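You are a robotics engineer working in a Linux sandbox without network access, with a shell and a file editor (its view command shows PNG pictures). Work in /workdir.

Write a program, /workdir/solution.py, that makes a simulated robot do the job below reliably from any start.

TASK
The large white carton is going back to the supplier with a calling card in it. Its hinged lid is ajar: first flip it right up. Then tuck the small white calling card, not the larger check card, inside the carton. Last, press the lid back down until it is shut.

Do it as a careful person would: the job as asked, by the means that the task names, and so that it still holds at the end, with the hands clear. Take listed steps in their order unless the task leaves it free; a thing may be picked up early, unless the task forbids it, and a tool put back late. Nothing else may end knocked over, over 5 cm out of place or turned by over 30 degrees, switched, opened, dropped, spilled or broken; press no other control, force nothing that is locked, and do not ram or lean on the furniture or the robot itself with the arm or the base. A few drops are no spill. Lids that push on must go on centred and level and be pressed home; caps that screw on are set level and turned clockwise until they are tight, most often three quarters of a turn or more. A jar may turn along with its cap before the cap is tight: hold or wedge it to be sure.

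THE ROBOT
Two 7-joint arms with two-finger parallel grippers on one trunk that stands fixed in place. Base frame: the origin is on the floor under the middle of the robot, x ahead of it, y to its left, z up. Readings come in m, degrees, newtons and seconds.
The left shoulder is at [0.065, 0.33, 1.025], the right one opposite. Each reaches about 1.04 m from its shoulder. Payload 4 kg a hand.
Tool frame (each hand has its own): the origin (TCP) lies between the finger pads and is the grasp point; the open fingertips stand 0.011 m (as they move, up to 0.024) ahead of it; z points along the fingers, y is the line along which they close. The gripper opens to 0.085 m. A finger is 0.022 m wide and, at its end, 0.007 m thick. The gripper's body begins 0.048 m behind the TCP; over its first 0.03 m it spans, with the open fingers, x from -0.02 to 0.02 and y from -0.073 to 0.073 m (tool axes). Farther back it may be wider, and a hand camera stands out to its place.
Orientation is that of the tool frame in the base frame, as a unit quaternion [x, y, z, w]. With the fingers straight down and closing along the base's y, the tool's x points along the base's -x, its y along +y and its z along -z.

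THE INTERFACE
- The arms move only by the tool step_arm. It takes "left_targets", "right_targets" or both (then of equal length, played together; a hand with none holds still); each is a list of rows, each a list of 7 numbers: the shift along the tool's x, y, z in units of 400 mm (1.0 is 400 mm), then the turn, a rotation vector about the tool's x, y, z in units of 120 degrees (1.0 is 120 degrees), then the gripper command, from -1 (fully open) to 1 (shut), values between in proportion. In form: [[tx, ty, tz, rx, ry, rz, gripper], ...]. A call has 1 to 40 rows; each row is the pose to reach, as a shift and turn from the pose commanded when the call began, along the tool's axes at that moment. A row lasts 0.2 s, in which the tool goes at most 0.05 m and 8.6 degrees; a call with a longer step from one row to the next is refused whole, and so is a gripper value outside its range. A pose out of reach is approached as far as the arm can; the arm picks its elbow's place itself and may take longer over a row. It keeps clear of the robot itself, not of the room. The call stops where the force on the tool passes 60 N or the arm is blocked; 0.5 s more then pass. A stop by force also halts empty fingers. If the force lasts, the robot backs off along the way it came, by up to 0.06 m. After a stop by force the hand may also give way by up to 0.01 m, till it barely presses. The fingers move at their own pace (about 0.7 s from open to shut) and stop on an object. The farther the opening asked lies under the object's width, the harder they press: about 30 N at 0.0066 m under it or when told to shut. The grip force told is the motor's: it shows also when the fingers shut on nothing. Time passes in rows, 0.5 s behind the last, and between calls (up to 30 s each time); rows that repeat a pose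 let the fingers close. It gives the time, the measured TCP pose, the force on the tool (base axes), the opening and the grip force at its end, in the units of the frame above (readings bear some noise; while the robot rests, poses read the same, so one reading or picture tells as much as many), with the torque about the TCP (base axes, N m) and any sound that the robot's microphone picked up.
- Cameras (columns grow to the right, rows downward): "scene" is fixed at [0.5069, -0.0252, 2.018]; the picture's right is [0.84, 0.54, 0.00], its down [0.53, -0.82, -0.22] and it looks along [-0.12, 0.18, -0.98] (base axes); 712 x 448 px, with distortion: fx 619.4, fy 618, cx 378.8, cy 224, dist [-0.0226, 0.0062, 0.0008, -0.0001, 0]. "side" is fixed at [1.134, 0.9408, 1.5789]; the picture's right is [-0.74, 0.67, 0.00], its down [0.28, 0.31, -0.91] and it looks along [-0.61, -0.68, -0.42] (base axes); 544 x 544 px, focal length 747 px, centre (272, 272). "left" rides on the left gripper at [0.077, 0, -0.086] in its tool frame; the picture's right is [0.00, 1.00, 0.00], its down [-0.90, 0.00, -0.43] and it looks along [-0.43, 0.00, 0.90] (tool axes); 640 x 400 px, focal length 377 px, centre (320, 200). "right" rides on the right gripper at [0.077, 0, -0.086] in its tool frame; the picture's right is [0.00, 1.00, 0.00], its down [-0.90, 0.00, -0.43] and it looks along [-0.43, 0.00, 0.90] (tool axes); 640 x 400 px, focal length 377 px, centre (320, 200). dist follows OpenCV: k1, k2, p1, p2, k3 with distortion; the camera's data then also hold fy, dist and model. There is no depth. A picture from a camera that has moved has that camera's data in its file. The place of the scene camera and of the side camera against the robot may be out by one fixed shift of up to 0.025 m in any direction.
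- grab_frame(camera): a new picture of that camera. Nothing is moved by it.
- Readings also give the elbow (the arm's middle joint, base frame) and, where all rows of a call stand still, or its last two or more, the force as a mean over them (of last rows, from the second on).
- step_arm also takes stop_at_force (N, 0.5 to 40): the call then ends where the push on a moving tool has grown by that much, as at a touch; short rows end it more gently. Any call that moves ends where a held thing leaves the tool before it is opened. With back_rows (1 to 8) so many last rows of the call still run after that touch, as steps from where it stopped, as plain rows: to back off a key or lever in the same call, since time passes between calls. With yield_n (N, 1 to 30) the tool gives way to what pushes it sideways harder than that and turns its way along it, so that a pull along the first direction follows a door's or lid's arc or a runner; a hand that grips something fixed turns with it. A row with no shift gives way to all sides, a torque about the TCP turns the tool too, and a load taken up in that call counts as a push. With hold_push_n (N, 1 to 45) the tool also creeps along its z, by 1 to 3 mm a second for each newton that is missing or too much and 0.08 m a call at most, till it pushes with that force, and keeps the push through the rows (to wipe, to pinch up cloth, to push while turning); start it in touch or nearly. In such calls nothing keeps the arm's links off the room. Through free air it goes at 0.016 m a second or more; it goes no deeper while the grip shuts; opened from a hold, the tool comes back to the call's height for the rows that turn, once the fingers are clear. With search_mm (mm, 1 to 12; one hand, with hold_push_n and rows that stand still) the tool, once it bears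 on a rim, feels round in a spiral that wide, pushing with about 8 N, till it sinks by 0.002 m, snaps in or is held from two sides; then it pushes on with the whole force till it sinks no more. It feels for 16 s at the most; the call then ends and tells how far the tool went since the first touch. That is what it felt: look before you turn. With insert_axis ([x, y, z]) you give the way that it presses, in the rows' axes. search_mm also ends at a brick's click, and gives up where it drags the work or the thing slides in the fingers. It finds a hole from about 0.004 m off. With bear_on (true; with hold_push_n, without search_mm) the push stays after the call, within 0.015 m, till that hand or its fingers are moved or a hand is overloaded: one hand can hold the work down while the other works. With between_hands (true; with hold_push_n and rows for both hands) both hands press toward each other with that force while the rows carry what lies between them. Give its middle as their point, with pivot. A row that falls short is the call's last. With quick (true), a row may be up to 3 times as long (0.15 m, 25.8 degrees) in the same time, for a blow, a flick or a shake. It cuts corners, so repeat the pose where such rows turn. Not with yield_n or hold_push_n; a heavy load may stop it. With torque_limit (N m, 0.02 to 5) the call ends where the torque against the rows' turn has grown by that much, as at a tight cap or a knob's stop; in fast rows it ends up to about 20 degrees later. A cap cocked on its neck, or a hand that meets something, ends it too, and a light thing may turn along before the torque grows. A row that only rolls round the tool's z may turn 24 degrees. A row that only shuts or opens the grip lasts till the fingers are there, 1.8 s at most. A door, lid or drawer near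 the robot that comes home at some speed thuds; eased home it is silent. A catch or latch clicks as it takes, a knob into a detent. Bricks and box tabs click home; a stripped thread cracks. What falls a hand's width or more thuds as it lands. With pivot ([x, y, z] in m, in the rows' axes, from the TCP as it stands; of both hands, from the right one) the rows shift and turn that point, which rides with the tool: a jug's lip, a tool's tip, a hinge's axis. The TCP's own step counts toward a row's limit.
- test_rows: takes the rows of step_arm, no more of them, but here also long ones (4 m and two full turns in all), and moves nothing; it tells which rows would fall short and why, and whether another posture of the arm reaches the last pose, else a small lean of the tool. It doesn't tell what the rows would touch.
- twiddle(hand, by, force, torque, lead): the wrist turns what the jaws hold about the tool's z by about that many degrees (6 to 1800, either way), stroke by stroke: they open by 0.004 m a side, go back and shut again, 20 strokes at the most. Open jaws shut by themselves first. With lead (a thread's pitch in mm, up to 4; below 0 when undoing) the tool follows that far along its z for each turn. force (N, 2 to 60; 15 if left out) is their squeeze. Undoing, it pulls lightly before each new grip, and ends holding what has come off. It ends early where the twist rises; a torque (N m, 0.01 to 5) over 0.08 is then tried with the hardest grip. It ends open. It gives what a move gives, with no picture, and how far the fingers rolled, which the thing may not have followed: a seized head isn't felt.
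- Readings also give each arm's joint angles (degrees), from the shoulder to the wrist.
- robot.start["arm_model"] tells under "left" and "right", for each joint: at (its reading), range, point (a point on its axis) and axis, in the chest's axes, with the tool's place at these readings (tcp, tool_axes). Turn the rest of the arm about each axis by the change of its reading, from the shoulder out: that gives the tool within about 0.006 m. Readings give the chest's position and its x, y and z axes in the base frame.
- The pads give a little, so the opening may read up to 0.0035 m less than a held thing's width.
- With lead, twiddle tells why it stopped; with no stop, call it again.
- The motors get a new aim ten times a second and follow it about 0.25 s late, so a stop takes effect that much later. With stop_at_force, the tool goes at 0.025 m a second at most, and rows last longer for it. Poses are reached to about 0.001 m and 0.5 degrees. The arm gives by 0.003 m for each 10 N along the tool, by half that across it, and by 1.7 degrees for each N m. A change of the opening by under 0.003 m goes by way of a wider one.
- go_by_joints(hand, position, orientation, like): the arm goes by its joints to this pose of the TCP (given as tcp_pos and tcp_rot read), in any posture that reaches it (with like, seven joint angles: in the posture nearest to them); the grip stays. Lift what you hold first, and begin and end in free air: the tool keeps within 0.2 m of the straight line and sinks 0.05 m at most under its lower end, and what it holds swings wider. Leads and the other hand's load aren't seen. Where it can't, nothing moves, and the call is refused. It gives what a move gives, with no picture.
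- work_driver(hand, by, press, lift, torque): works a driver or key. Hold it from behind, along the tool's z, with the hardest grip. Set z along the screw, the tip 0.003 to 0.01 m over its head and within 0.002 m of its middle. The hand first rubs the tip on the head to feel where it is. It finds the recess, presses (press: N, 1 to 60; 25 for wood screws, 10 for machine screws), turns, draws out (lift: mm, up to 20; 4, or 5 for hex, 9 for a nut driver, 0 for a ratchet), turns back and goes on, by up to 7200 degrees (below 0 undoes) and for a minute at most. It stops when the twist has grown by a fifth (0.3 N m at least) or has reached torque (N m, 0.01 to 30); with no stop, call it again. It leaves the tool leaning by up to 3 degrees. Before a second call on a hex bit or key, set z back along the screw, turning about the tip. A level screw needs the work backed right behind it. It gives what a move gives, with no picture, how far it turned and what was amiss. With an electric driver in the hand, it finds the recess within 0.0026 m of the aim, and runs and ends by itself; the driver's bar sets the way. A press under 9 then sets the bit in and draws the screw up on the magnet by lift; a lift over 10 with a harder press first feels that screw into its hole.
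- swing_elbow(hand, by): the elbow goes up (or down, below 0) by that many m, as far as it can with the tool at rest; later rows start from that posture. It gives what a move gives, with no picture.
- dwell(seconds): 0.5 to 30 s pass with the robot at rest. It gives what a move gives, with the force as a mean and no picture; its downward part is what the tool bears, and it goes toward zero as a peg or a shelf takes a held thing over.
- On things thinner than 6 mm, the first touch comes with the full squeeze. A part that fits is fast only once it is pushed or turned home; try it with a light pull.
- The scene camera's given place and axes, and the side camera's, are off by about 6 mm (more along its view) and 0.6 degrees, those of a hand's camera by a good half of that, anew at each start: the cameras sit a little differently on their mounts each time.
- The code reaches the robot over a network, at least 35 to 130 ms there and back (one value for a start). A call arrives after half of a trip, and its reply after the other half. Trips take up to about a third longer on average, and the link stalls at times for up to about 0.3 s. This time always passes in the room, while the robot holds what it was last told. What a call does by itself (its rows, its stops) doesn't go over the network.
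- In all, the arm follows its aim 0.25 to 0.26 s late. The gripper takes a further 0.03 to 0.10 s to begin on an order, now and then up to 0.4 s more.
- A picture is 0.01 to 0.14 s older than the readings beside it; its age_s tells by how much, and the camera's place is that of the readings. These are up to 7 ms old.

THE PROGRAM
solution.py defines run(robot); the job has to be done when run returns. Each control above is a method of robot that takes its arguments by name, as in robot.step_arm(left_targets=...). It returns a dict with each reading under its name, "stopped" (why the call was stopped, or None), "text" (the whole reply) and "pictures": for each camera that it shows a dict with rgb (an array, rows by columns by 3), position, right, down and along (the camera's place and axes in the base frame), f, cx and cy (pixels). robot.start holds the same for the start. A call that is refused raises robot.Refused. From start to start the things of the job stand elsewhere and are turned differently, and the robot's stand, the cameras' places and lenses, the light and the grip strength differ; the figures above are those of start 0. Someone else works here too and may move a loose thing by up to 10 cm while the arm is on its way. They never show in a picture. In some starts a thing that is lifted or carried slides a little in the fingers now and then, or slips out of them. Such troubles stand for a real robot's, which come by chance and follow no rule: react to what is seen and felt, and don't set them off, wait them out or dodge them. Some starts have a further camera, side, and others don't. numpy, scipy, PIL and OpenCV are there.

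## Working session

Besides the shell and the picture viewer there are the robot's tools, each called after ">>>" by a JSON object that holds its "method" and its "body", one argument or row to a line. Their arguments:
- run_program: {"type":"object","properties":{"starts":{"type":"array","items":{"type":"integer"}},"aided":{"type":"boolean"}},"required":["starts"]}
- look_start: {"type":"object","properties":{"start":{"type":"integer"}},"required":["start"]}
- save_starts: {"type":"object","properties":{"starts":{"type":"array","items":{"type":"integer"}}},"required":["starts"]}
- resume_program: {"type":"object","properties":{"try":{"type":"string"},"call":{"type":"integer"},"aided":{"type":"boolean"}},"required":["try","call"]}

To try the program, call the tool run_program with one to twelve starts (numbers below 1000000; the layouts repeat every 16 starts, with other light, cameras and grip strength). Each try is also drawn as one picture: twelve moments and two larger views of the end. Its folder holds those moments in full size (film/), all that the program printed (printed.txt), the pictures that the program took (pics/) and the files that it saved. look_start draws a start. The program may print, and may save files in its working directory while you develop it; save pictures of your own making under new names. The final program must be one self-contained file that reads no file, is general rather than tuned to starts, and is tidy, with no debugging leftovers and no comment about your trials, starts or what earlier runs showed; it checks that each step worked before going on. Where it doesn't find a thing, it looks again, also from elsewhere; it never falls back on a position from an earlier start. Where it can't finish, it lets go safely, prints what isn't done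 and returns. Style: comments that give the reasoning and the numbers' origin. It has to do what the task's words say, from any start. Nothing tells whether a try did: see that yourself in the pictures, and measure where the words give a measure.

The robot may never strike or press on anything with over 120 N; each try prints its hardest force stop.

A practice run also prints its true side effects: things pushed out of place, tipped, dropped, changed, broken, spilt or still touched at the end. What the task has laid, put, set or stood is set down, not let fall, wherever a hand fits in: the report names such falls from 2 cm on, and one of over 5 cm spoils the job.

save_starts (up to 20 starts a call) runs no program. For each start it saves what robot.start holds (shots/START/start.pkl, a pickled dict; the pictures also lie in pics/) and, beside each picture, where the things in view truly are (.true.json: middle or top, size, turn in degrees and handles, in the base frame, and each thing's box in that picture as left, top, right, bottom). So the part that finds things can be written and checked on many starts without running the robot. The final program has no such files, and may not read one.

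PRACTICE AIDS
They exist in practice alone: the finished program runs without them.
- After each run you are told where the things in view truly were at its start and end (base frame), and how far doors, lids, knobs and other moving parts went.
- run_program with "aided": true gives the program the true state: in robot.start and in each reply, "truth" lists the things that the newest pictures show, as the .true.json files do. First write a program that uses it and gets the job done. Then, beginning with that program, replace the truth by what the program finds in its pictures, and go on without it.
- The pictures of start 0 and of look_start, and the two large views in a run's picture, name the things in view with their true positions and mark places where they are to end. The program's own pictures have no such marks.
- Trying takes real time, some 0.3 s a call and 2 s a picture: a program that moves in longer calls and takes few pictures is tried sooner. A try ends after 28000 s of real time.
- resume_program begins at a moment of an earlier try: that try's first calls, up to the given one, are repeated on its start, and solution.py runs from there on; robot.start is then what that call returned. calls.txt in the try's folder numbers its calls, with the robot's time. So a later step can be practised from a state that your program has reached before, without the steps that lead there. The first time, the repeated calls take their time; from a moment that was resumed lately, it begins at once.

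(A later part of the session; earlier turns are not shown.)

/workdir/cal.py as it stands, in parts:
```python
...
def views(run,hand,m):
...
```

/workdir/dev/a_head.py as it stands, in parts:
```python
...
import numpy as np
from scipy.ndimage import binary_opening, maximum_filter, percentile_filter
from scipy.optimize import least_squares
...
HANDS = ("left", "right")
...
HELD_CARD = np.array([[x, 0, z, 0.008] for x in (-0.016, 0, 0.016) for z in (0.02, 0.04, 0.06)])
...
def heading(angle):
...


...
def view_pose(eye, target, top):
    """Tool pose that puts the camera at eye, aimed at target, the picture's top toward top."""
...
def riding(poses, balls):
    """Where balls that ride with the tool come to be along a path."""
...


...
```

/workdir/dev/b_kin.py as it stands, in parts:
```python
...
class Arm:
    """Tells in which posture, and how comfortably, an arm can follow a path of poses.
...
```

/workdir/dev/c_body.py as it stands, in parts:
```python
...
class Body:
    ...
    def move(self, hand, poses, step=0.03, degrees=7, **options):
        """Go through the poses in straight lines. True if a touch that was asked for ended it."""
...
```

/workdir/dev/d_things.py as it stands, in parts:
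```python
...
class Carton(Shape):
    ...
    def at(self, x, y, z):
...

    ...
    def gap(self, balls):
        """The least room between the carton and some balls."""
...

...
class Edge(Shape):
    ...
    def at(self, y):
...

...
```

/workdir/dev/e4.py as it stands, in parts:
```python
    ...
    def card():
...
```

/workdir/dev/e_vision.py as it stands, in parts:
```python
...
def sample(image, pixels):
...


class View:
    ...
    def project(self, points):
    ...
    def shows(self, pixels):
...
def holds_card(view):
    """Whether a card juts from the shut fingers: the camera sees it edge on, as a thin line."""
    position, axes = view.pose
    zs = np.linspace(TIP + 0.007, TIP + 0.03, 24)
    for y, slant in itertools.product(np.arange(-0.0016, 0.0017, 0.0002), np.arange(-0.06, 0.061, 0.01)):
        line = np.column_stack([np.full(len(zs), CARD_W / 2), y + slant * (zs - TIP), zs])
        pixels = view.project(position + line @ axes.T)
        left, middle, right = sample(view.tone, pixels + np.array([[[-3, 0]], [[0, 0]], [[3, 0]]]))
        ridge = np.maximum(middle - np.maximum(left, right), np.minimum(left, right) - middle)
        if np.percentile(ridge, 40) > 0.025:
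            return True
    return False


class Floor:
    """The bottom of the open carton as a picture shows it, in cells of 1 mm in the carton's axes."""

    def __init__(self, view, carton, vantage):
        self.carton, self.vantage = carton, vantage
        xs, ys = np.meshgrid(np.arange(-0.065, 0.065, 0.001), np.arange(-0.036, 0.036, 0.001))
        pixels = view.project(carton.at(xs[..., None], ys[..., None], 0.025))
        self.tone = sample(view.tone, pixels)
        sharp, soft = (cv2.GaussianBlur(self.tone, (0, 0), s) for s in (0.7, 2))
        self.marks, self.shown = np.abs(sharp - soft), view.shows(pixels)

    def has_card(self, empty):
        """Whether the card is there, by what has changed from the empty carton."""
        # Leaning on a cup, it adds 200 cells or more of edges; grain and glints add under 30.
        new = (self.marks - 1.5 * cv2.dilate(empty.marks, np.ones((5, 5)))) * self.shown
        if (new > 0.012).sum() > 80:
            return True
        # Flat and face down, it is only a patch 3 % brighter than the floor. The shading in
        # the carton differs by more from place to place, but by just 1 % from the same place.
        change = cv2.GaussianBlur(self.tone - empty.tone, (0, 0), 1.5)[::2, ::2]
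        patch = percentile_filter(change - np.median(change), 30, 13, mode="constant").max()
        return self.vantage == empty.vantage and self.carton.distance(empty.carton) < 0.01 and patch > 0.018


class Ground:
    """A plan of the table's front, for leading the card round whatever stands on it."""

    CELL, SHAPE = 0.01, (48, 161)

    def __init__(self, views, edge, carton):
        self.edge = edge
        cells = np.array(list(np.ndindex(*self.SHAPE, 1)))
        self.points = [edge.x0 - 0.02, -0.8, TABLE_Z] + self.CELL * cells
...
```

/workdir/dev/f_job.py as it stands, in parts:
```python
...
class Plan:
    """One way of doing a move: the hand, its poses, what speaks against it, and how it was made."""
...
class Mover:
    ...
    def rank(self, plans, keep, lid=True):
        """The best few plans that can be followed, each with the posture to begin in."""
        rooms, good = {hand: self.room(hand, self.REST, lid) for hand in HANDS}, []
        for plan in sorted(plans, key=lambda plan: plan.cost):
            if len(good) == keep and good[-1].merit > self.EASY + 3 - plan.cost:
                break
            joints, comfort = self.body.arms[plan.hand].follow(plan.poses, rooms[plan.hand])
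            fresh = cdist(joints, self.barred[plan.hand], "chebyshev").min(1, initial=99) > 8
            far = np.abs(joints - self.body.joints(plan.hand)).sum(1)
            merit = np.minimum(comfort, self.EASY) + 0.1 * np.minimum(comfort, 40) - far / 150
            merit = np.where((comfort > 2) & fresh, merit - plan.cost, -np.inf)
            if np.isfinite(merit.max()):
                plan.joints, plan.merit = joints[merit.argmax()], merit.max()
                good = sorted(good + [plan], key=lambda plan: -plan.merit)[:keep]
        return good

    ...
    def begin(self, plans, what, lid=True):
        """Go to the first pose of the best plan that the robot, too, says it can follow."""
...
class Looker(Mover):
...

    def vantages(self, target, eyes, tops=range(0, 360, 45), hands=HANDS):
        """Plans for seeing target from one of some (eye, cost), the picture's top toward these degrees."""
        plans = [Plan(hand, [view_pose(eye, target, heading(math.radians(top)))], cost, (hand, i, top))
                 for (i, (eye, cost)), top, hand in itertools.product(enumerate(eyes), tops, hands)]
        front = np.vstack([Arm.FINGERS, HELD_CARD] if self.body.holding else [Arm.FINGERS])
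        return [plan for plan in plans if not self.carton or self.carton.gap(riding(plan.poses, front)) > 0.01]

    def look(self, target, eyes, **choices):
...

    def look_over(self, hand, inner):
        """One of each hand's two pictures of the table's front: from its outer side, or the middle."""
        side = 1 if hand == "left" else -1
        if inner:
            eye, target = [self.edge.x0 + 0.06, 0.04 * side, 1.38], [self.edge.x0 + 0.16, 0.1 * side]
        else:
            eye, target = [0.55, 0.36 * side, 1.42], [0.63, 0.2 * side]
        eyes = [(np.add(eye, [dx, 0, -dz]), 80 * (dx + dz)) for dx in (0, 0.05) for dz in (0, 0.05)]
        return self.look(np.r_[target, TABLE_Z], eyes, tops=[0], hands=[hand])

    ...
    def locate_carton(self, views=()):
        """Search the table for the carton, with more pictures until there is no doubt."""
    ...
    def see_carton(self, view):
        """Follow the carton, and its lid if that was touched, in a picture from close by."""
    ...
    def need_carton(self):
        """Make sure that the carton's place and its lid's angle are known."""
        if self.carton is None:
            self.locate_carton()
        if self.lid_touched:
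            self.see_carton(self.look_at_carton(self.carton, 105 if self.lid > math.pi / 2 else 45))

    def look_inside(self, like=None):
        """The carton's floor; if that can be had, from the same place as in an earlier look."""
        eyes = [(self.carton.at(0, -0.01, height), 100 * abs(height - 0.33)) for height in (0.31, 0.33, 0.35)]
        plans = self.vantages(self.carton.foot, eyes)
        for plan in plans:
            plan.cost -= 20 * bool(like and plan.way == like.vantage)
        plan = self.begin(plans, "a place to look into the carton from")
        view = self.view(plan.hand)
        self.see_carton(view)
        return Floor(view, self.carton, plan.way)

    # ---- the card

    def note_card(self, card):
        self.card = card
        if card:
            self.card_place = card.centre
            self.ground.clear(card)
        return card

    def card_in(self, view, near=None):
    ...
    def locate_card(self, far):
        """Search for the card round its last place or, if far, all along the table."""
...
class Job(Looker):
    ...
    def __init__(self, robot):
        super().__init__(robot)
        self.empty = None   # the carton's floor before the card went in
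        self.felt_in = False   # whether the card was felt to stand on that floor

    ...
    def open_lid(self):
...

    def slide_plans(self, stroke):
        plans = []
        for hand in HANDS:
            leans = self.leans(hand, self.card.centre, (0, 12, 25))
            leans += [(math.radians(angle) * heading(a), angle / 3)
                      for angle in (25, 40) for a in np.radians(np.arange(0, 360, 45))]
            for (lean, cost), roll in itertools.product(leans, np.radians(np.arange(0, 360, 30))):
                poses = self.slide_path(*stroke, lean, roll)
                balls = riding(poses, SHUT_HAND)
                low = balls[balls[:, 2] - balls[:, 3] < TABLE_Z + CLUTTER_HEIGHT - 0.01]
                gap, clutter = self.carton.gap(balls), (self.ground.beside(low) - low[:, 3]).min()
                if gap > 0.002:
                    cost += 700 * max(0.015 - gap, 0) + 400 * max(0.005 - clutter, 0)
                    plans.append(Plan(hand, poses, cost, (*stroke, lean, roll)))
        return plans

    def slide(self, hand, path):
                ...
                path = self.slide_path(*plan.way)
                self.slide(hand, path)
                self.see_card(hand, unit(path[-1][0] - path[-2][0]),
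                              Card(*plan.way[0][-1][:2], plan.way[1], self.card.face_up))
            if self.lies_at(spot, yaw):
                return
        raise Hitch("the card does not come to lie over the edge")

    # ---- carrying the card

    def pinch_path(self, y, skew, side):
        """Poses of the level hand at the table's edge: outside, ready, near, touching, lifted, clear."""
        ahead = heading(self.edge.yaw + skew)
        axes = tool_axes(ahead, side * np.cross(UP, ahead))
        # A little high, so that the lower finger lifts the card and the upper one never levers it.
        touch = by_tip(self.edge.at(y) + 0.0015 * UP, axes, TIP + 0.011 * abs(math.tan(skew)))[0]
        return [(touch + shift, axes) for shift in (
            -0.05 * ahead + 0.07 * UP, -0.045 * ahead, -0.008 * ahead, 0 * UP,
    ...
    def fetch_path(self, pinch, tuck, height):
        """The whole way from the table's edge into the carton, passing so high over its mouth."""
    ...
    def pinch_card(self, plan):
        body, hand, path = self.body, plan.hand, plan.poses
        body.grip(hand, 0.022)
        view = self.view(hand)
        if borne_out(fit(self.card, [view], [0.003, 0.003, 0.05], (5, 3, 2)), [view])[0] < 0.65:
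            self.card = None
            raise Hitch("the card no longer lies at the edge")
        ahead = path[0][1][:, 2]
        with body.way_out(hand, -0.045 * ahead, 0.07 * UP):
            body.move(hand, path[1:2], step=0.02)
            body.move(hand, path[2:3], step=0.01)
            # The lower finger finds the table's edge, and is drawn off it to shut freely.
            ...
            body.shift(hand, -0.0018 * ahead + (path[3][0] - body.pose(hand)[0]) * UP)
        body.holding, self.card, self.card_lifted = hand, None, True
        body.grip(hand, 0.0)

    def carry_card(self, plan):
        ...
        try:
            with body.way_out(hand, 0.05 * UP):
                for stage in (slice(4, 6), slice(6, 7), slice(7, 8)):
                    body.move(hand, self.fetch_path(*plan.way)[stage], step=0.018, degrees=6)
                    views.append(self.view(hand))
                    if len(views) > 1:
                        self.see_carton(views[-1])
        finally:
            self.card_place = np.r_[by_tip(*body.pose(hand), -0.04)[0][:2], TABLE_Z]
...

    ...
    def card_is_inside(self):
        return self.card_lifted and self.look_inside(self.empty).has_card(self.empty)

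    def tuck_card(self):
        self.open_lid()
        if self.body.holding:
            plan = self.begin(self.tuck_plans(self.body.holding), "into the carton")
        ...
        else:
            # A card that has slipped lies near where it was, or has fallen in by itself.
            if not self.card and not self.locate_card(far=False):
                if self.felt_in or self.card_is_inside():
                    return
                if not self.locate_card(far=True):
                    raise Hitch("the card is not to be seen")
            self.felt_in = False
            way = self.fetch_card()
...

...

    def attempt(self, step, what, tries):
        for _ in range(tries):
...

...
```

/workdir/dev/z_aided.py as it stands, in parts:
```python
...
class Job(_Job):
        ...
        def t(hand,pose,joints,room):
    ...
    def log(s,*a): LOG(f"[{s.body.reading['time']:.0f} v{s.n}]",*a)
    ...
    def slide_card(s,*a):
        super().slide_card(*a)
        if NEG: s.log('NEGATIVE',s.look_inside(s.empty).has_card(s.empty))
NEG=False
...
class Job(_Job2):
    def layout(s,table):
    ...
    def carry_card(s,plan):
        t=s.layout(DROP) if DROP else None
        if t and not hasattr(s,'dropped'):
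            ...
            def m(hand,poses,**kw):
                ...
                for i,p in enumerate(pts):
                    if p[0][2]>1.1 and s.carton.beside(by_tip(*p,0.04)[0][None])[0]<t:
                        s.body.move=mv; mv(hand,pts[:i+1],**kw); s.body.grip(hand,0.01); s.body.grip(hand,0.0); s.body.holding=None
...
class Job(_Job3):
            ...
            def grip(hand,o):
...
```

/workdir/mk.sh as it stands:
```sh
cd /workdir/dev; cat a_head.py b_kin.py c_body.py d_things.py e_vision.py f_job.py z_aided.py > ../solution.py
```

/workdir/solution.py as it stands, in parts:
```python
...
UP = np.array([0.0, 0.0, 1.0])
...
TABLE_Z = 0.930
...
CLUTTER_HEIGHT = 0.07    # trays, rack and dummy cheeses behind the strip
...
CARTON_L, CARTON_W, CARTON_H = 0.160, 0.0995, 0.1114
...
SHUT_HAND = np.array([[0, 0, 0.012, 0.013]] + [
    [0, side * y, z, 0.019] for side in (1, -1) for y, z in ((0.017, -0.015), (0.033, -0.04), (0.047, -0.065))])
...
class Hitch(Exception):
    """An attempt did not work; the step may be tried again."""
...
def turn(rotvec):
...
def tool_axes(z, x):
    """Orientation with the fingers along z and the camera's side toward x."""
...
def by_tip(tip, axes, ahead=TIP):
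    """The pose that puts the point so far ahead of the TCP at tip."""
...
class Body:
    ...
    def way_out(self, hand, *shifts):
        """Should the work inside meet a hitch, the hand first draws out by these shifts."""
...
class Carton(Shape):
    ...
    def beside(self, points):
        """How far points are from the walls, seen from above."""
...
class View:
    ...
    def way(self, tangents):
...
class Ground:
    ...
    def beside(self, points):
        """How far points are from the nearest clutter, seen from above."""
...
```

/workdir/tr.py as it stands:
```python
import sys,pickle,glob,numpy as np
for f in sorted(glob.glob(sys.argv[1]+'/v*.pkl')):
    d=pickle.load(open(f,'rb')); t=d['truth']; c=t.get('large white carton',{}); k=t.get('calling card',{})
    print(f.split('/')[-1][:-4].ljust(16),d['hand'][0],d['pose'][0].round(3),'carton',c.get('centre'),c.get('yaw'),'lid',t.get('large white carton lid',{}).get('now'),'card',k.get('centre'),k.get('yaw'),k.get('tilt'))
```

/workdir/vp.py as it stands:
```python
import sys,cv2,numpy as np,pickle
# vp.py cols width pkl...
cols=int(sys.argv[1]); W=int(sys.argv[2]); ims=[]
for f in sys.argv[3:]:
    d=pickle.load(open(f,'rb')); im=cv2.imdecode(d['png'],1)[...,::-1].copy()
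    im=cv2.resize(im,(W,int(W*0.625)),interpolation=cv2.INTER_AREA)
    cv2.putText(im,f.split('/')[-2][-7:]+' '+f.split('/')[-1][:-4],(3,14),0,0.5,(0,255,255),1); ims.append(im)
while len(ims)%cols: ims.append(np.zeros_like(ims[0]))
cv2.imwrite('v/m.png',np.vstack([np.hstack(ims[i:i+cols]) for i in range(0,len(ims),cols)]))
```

```bash
cd /workdir; python - <<'E'
def sub(f,a,b):
    s=open(f).read(); assert s.count(a)==1,(f,a,s.count(a)); open(f,'w').write(s.replace(a,b))
V='dev/e_vision.py'; J='dev/f_job.py'; Z='dev/z_aided.py'
s=open(V).read(); i=s.index('class Floor:'); j=s.index('class Ground:')
open(V,'w').write(s[:i]+'''def floor_marks(view, carton):
    """How sharply the picture changes over the carton's floor, in cells of 1 mm in its own axes."""
    xs, ys = np.meshgrid(np.arange(-0.065, 0.065, 0.001), np.arange(-0.036, 0.036, 0.001))
    pixels = view.project(carton.at(xs[..., None], ys[..., None], 0.025))
    sharp, soft = (cv2.GaussianBlur(sample(view.tone, pixels), (0, 0), s) for s in (0.7, 2))
    return np.abs(sharp - soft) * view.shows(pixels)


'''+s[j:])
sub('dev/a_head.py','binary_opening, maximum_filter, percentile_filter','binary_opening, maximum_filter')
s=open(J).read(); i=s.index('    def vantages('); j=s.index('    def look_over(')
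open(J,'w').write(s[:i]+'''    def look(self, target, eyes, tops=range(0, 360, 45), hands=HANDS):
        """A picture of target from one of some (eye, cost), its top toward one of these degrees."""
        plans = [Plan(hand, [view_pose(eye, target, heading(math.radians(top)))], cost)
                 for (eye, cost), top, hand in itertools.product(eyes, tops, hands)]
        front = np.vstack([Arm.FINGERS, HELD_CARD] if self.body.holding else [Arm.FINGERS])
        plans = [plan for plan in plans if not self.carton or self.carton.gap(riding(plan.poses, front)) > 0.01]
        return self.view(self.begin(plans, "a place to look from").hand)

'''+s[j:])
s=open(J).read(); i=s.index('    def look_inside('); j=s.index('    # ---- the card\n')
open(J,'w').write(s[:i]+'''    def look_inside(self):
        eyes = [(self.carton.at(0, -0.01, height), 100 * abs(height - 0.33)) for height in (0.31, 0.33, 0.35)]
        view = self.look(self.carton.foot, eyes)
        self.see_carton(view)
        return floor_marks(view, self.carton)

'''+s[j:])
sub(J,'''        return self.card_lifted and self.look_inside(self.empty).has_card(self.empty)
''','''        """Whether the carton's floor shows edges that it did not have when the lid was first up."""
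        new = self.look_inside() - 1.5 * cv2.dilate(self.empty, np.ones((5, 5)))
        # The card adds 200 cells or more; grain and glints on the cups add 40 at most.
        return (new > 0.012).sum() > 100
''')
sub(J,"if self.felt_in or self.card_is_inside():","if self.felt_in or self.card_lifted and self.card_is_inside():")
sub(J,"# the carton's floor before","# the marks on the carton's floor before")
sub(J,'''                for stage in (slice(4, 6), slice(6, 7), slice(7, 8)):
                    body.move(hand, self.fetch_path(*plan.way)[stage], step=0.018, degrees=6)
                    views.append(self.view(hand))
                    if len(views) > 1:
                        self.see_carton(views[-1])
''','''                # Both pictures look down, where nothing in the background can pass for the card.
                for stage in (slice(4, 7), slice(7, 8)):
                    body.move(hand, self.fetch_path(*plan.way)[stage], step=0.018, degrees=6)
                    views.append(self.view(hand))
                    self.see_carton(views[-1])
''')
sub(V,"np.percentile(ridge, 40) > 0.025","np.percentile(ridge, 40) > 0.015")
s=open(Z).read(); i=s.index('    def look_inside('); j=s.index('    def attempt(')
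open(Z,'w').write(s[:i]+'''    def look_inside(s):
        m=super().look_inside()
        if s.empty is not None: s.log('inside',int(((m-1.5*cv2.dilate(s.empty,np.ones((5,5))))>0.012).sum()))
        return m
'''+s[j:])
sub(Z,"s.look_inside(s.empty).has_card(s.empty)","s.card_is_inside()")
E
sh mk.sh; grep -A16 FOOLED runs/024_start70/log.txt | cut -c1-200; python tr.py runs/024_start70 | tail -13; python vp.py 4 440 runs/024_start70/v02[2-9]*.pkl runs/024_start70/v03*.pkl
```

```text
[205 v21] FOOLED ('shut', 0, -0.09, 0)
[214 v21] begin the lid left merit 15.3 cost 2.0 [ -90.   61. -136.  123.   61.   57.   63.] [-1.    0.    0.66 -1.    0.  ] 13s
[215 v22] carton None None
[219 v22] HITCH the carton is not where it was
[225 v22] begin a place to look from left merit 18.7 cost 0 [-70.  18. -89.  59.   9.  88. -16.] ('left', 0, 0) 10s
[228 v23] begin a place to look from left merit 20.1 cost 0 [ -95.  -24. -111.   56.   -5.   88.  -22.] ('left', 0, 0) 5s
[228 v24] located carton ('err', array([ 1.5,  0.3,  0.3, -5. ]), 'lid', 141.9) edge [0.4517 0.0005]
[234 v24] begin the lid left merit 15.8 cost 3.0 [-126.   26. -104.  115.  -25.   43.  -19.] [-1.    0.    0.66  1.    0.  ] 12s
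[234 v25] carton ('err', array([-0.9,  0.8,  1.2, -5.9]), 'lid', 141.0) [  0.93 904.  ]
[236 v26] carton ('err', array([-8.9,  7.7,  4.4, -5. ]), 'lid', 141.9) [  0.86 944.  ]
[247 v27] carton ('err', array([-0.6,  2.5,  0.5, -1.9]), 'lid', 145.0) [   1. 1076.]
POSTURE [-127.   14. -113.   95.  -19.   72. -115.] [-122.1   12.3 -103.2   93.6  -21.3   73.6 -111.3]
[252 v27] begin a place to look from left merit 14.5 cost 6.1 [-127.   14. -113.   95.  -19.   72. -115.] ('left', 4, 135) 6s
[252 v28] carton ('err', array([-2.3, -0.5, -0.1,  0.3]), 'lid', 147.2) [   0.99 1340.  ]
[252 v28] HITCH the lid is not shut
[258 v28] begin the lid left merit 16.0 cost 3.0 [-123.   31. -106.  116.  -15.   40.  -27.] [-1.    0.    0.66  1.    0.  ] 10s
[258 v29] carton ('err', array([-0.8,  1.3, -0.2,  0.2]), 'lid', 147.1) [  0.98 796.  ]
v021_look_inside l [0.49  0.223 1.153] carton [0.539, 0.23, 0.985] -30.0 lid 146.9 card [0.549, 0.227, 0.962] 150.0 66
v022_turn_lid    l [0.457 0.335 1.119] carton [0.539, 0.23, 0.985] -30.0 lid 146.9 card [0.549, 0.227, 0.962] 150.0 66
v023_look_over   l [0.522 0.325 1.314] carton [0.539, 0.23, 0.985] -30.0 lid 146.9 card [0.549, 0.227, 0.962] 150.0 66
v024_look_over   l [0.49  0.055 1.267] carton [0.539, 0.23, 0.985] -30.0 lid 146.9 card [0.549, 0.227, 0.962] 150.0 66
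v025_turn_lid    l [0.457 0.425 1.125] carton [0.539, 0.23, 0.985] -30.0 lid 146.9 card [0.549, 0.227, 0.962] 150.0 66
v026_turn_lid    l [0.487 0.403 1.068] carton [0.539, 0.23, 0.985] -30.0 lid 146.9 card [0.549, 0.227, 0.962] 150.0 66
v027_turn_lid    l [0.375 0.304 1.163] carton [0.539, 0.23, 0.985] -30.0 lid 146.9 card [0.549, 0.227, 0.962] 150.0 66
v028_look_at_carton l [0.436 0.36  1.186] carton [0.539, 0.23, 0.985] -30.0 lid 146.9 card [0.549, 0.227, 0.962] 150.0 66
v029_turn_lid    l [0.454 0.425 1.118] carton [0.539, 0.23, 0.985] -30.0 lid 146.9 card [0.549, 0.227, 0.962] 150.0 66
v030_turn_lid    l [0.492 0.407 1.059] carton [0.539, 0.23, 0.985] -30.0 lid 146.9 card [0.549, 0.227, 0.962] 150.0 66
v031_turn_lid    l [0.388 0.307 1.161] carton [0.539, 0.23, 0.985] -30.0 lid 21.4 card [0.549, 0.227, 0.962] 150.0 66
v032_press_lid   l [0.517 0.217 1.176] carton [0.539, 0.23, 0.985] -30.0 lid 21.4 card [0.549, 0.227, 0.962] 150.0 66
v033_look_at_carton r [0.55  0.064 1.175] carton [0.54, 0.229, 0.985] -30.0 lid -0.0 card [0.55, 0.226, 0.961] 150.0 66
```

View /workdir/v/m.png

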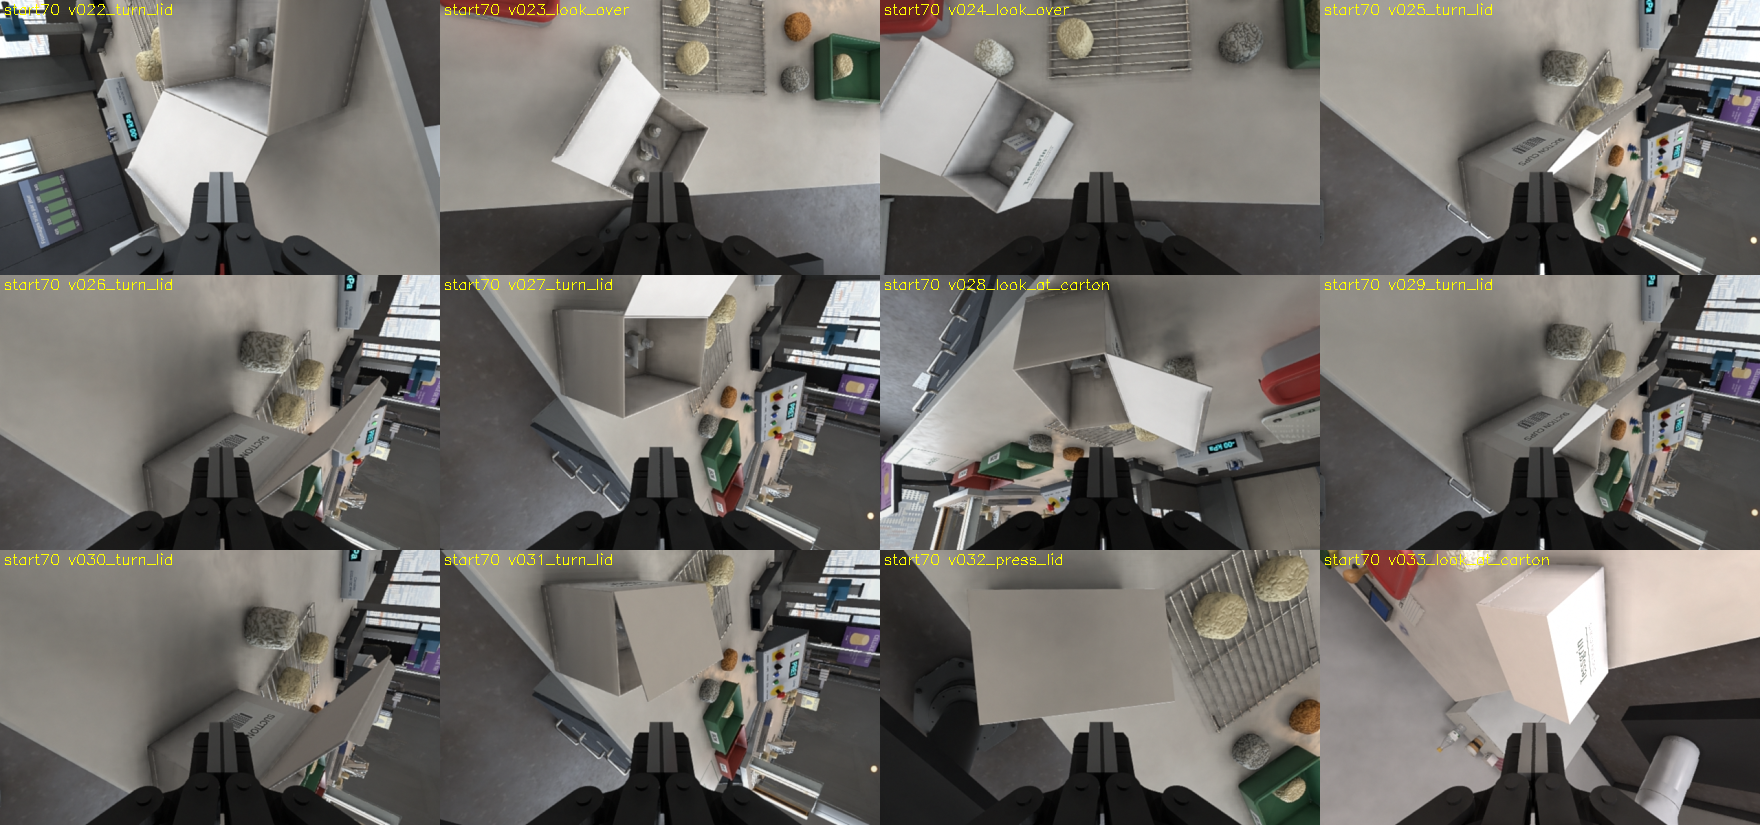

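```bash
cd /workdir; python - <<'E'
def sub(f,a,b):
    s=open(f).read(); assert s.count(a)==1,(f,a,s.count(a)); open(f,'w').write(s.replace(a,b))
sub('dev/f_job.py','''            self.locate_carton()
        if self.lid_touched:''','''            self.locate_carton()
            self.lid_touched = True   # the search looks from above, and gets the angle only roughly
        if self.lid_touched:''')
E
sh mk.sh; for d in 020_start14 021_start19 023_start35 023_start50 024_start48; do echo == $d; python tr.py runs/$d | grep -A4 -m1 pinch_card | cut -c1-140; grep -n -i -B4 "left the tool" runs/$d/calls.txt | cut -c1-150; done; head -5 runs/024_start48/calls.txt
```

```text
== 020_start14
v013_pinch_card  l [ 0.326 -0.121  1.002] carton [0.493, 0.36, 0.985] -7.0 lid 143.8 card [0.409, -0.121, 0.93] 180.0 0
v014_carry_card  l [ 0.435 -0.12   1.002] carton [0.493, 0.36, 0.985] -7.0 lid 143.8 card [0.469, -0.12, 1.002] 180.0 0
v015_carry_card  l [0.455 0.023 1.135] carton [0.493, 0.36, 0.985] -7.0 lid 143.8 card [0.515, 0.019, 0.93] -3.0 180
v016_look_for_card l [0.428 0.022 1.124] carton [0.493, 0.36, 0.985] -7.0 lid 143.8 card [0.515, 0.019, 0.93] -3.0 180
v017_see_card    l [0.528 0.018 1.014] carton [0.493, 0.36, 0.985] -7.0 lid 143.8 card [0.515, 0.019, 0.93] -3.0 180
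== 021_start19
v016_pinch_card  l [ 0.376 -0.121  1.001] carton [0.507, 0.174, 0.985] -1.0 lid 143.4 card [0.457, -0.121, 0.93] 1.0 0
v017_carry_card  l [ 0.486 -0.118  0.999] carton [0.507, 0.174, 0.985] -1.0 lid 143.4 card [0.519, -0.118, 0.999] 1.0 0
v018_carry_card  l [ 0.501 -0.034  1.136] carton [0.507, 0.174, 0.985] -1.0 lid 143.4 card [0.516, -0.034, 1.107] 1.0 62
v019_look_for_card l [0.489 0.132 1.124] carton [0.507, 0.174, 0.985] -1.0 lid 143.4 card [0.534, 0.035, 0.93] 179.0 180
v020_see_card    l [0.547 0.035 1.013] carton [0.507, 0.174, 0.985] -1.0 lid 143.4 card [0.534, 0.035, 0.93] 179.0 180
== 023_start35
v013_pinch_card  l [ 0.377 -0.119  1.001] carton [0.509, 0.174, 0.985] 0.0 lid 147.4 card [0.46, -0.119, 0.93] 0.0 0
v014_carry_card  l [ 0.488 -0.119  1.002] carton [0.509, 0.174, 0.985] 0.0 lid 147.4 card [0.524, -0.12, 1.003] 0.0 0
v015_look_for_card r [ 0.48  -0.056  1.124] carton [0.509, 0.174, 0.985] 0.0 lid 147.4 card [0.538, -0.079, 0.93] 8.0 0
v016_see_card    r [ 0.551 -0.078  1.014] carton [0.509, 0.174, 0.985] 0.0 lid 147.4 card [0.538, -0.079, 0.93] 8.0 0
v017_see_card    r [ 0.503 -0.044  1.015] carton [0.509, 0.174, 0.985] 0.0 lid 147.4 card [0.493, -0.041, 0.93] 1.0 0
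== 023_start50
v017_pinch_card  l [ 0.377 -0.087  1.002] carton [0.541, 0.339, 0.985] -88.0 lid 147.0 card [0.46, -0.081, 0.93] 5.0 0
v018_carry_card  l [ 0.488 -0.079  1.002] carton [0.541, 0.339, 0.985] -88.0 lid 147.0 card [0.524, -0.077, 1.002] 4.0 0
v019_carry_card  l [0.502 0.049 1.133] carton [0.541, 0.339, 0.985] -88.0 lid 147.0 card [0.516, 0.05, 1.099] 7.0 71
v020_look_for_card l [0.498 0.221 1.124] carton [0.541, 0.339, 0.985] -88.0 lid 147.0 card [0.58, 0.173, 0.93] -168.0 180
v021_see_card    l [0.591 0.174 1.014] carton [0.541, 0.339, 0.985] -88.0 lid 147.0 card [0.58, 0.173, 0.93] -168.0 180
== 024_start48
v014_pinch_card  l [ 0.327 -0.121  1.001] carton [0.509, 0.35, 0.985] -137.0 lid 148.4 card [0.408, -0.121, 0.93] 180.0 0
v015_carry_card  l [ 0.438 -0.121  1.001] carton [0.509, 0.35, 0.985] -137.0 lid 148.4 card [0.472, -0.121, 1.001] 180.0 0
v016_look_for_card r [ 0.444 -0.012  1.124] carton [0.509, 0.35, 0.985] -137.0 lid 148.4 card [0.535, -0.012, 0.93] 13.0 180
v017_see_card    r [ 0.548 -0.01   1.014] carton [0.509, 0.35, 0.985] -137.0 lid 148.4 card [0.535, -0.012, 0.93] 13.0 180
v018_see_card    r [ 0.452 -0.121  1.015] carton [0.509, 0.35, 0.985] -137.0 lid 148.4 card [0.44, -0.12, 0.93] 0.0 180
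1 3.8 s go_by_joints
2 7.4 s go_by_joints
3 10.7 s go_by_joints
4 14.0 s go_by_joints
5 17.3 s go_by_jointsException ignored on flushing sys.stdout:
BrokenPipeError: [Errno 32] Broken pipe
```

```bash
cd /workdir; python - <<'E'
def sub(f,a,b):
    s=open(f).read(); assert s.count(a)==1,(f,a,s.count(a)); open(f,'w').write(s.replace(a,b))
J='dev/f_job.py'; Z='dev/z_aided.py'
sub(J,'''    def slide_plans(self, stroke):
''','''    def crowding(self, poses):
        """What speaks against a path of the shut hand among the carton and the clutter; inf if too much."""
        balls = riding(poses, SHUT_HAND)
        low = balls[balls[:, 2] - balls[:, 3] < TABLE_Z + CLUTTER_HEIGHT - 0.01]
        gap, clutter = self.carton.gap(balls), (self.ground.beside(low) - low[:, 3]).min()
        return 700 * max(0.015 - gap, 0) + 400 * max(0.005 - clutter, 0) if gap > 0.002 else math.inf

    def slide_plans(self, stroke):
''')
sub(J,'''                balls = riding(poses, SHUT_HAND)
                low = balls[balls[:, 2] - balls[:, 3] < TABLE_Z + CLUTTER_HEIGHT - 0.01]
                gap, clutter = self.carton.gap(balls), (self.ground.beside(low) - low[:, 3]).min()
                if gap > 0.002:
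                    cost += 700 * max(0.015 - gap, 0) + 400 * max(0.005 - clutter, 0)
                    plans.append(Plan(hand, poses, cost, (*stroke, lean, roll)))
        return plans
''','''                plans.append(Plan(hand, poses, cost + self.crowding(poses), (*stroke, lean, roll)))
        return plans
''')
sub(J,'''        for plan in sorted(plans, key=lambda plan: plan.cost):
            if len(good) == keep and good[-1].merit > self.EASY + 3 - plan.cost:
''','''        for plan in sorted(plans, key=lambda plan: plan.cost):
            if plan.cost == math.inf or len(good) == keep and good[-1].merit > self.EASY + 3 - plan.cost:
''')
sub(J,'''    # ---- carrying the card
''','''    def brush_wall(self, outward):
        """Draw the fingertips along the foot of a wall, so that a card leaning on it falls flat."""
        carton, along, plans = self.carton, np.cross(UP, outward), []
        depth, length = np.abs(np.array([outward, along]) @ carton.axes[:2].T) @ [CARTON_L / 2, CARTON_W / 2]
        # The card is brushed away from the table's edge.
        run = math.copysign(length + 0.02, along @ self.edge.inward) * along
        middle = carton.foot + (depth + 0.022) * outward + 0.016 * UP
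        for lean, roll in itertools.product(np.radians([15, 25, 40, 55]), np.radians(np.arange(0, 360, 45))):
            axes = turn(lean * along) @ tool_axes(-UP, heading(carton.yaw + roll))
            first, last = (by_tip(middle + side * run, axes)[0] for side in (-1, 1))
            poses = [(p, axes) for p in (first - 0.08 * axes[:, 2], first, last, last - 0.08 * axes[:, 2])]
            plans += [Plan(hand, poses, 10 * lean + self.crowding(poses)) for hand in HANDS]
        plan = self.begin(plans, "the foot of the carton")
        self.body.grip(plan.hand, 0.0)
        self.see_carton(self.view(plan.hand))
        with self.body.way_out(plan.hand, plan.poses[0][0] - plan.poses[1][0]):
            self.body.move(plan.hand, plan.poses[1:], step=0.01)
        self.card_place = middle + 0.03 * outward - 0.016 * UP

    # ---- carrying the card
''')
sub(J,'''    def tuck_card(self):
        self.open_lid()
''','''    def regain_card(self):
        """Search for a card that has been moved or has slipped. False if it is in the carton."""
        if self.locate_card(far=False):
            return True
        if self.felt_in or self.card_lifted and self.card_is_inside():
            return False
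        if self.locate_card(far=True):
            return True
        # A card that fell on the way may lean on one of the walls that face that way.
        walls = [side * axis for axis in self.carton.axes[:2] for side in (1, -1)] if self.card_lifted else []
        for outward in sorted(walls, key=lambda outward: outward @ (self.carton.foot - self.pinched_at))[:2]:
            with contextlib.suppress(Hitch):
                self.need_carton()
                self.brush_wall(outward)
                if self.locate_card(far=False):
                    return True
        raise Hitch("the card is not to be seen")

    def tuck_card(self):
        self.open_lid()
''')
sub(J,'''            # A card that has slipped lies near where it was, or has fallen in by itself.
            if not self.card and not self.locate_card(far=False):
                if self.felt_in or self.card_lifted and self.card_is_inside():
                    return
                if not self.locate_card(far=True):
                    raise Hitch("the card is not to be seen")
''','''            if not self.card and not self.regain_card():
                return
''')
sub(J,"body.holding, self.card, self.card_lifted = hand, None, True","body.holding, self.pinched_at, self.card, self.card_lifted = hand, self.card.centre, None, True")
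sub(J,"        self.felt_in = False   # whether","        self.pinched_at = None\n        self.felt_in = False   # whether")
sub(Z,"t=s.layout(DROP) if DROP else None","t=DROP if isinstance(DROP,tuple) else s.layout(DROP) if DROP else None\n        if isinstance(t,tuple): t=t[0]+(t[1]-t[0])*np.random.default_rng(int(s.body.robot.start['pictures']['left']['rgb'].sum())).random(); s.log('DROP AT',t)")
sub(Z,"if p[0][2]>1.1 and s.carton.beside(by_tip(*p,0.04)[0][None])[0]<t:","if p[0][2]>1.1 and (np.abs(s.carton.axes[:2]@(by_tip(*p,0.04)[0]-s.carton.foot))-[0.08,0.05]).max()<t:")
E
sh mk.sh; cat >> solution.py <<'E'
DROP=(-0.015,0.04)
E
```

```text
(no output)
```

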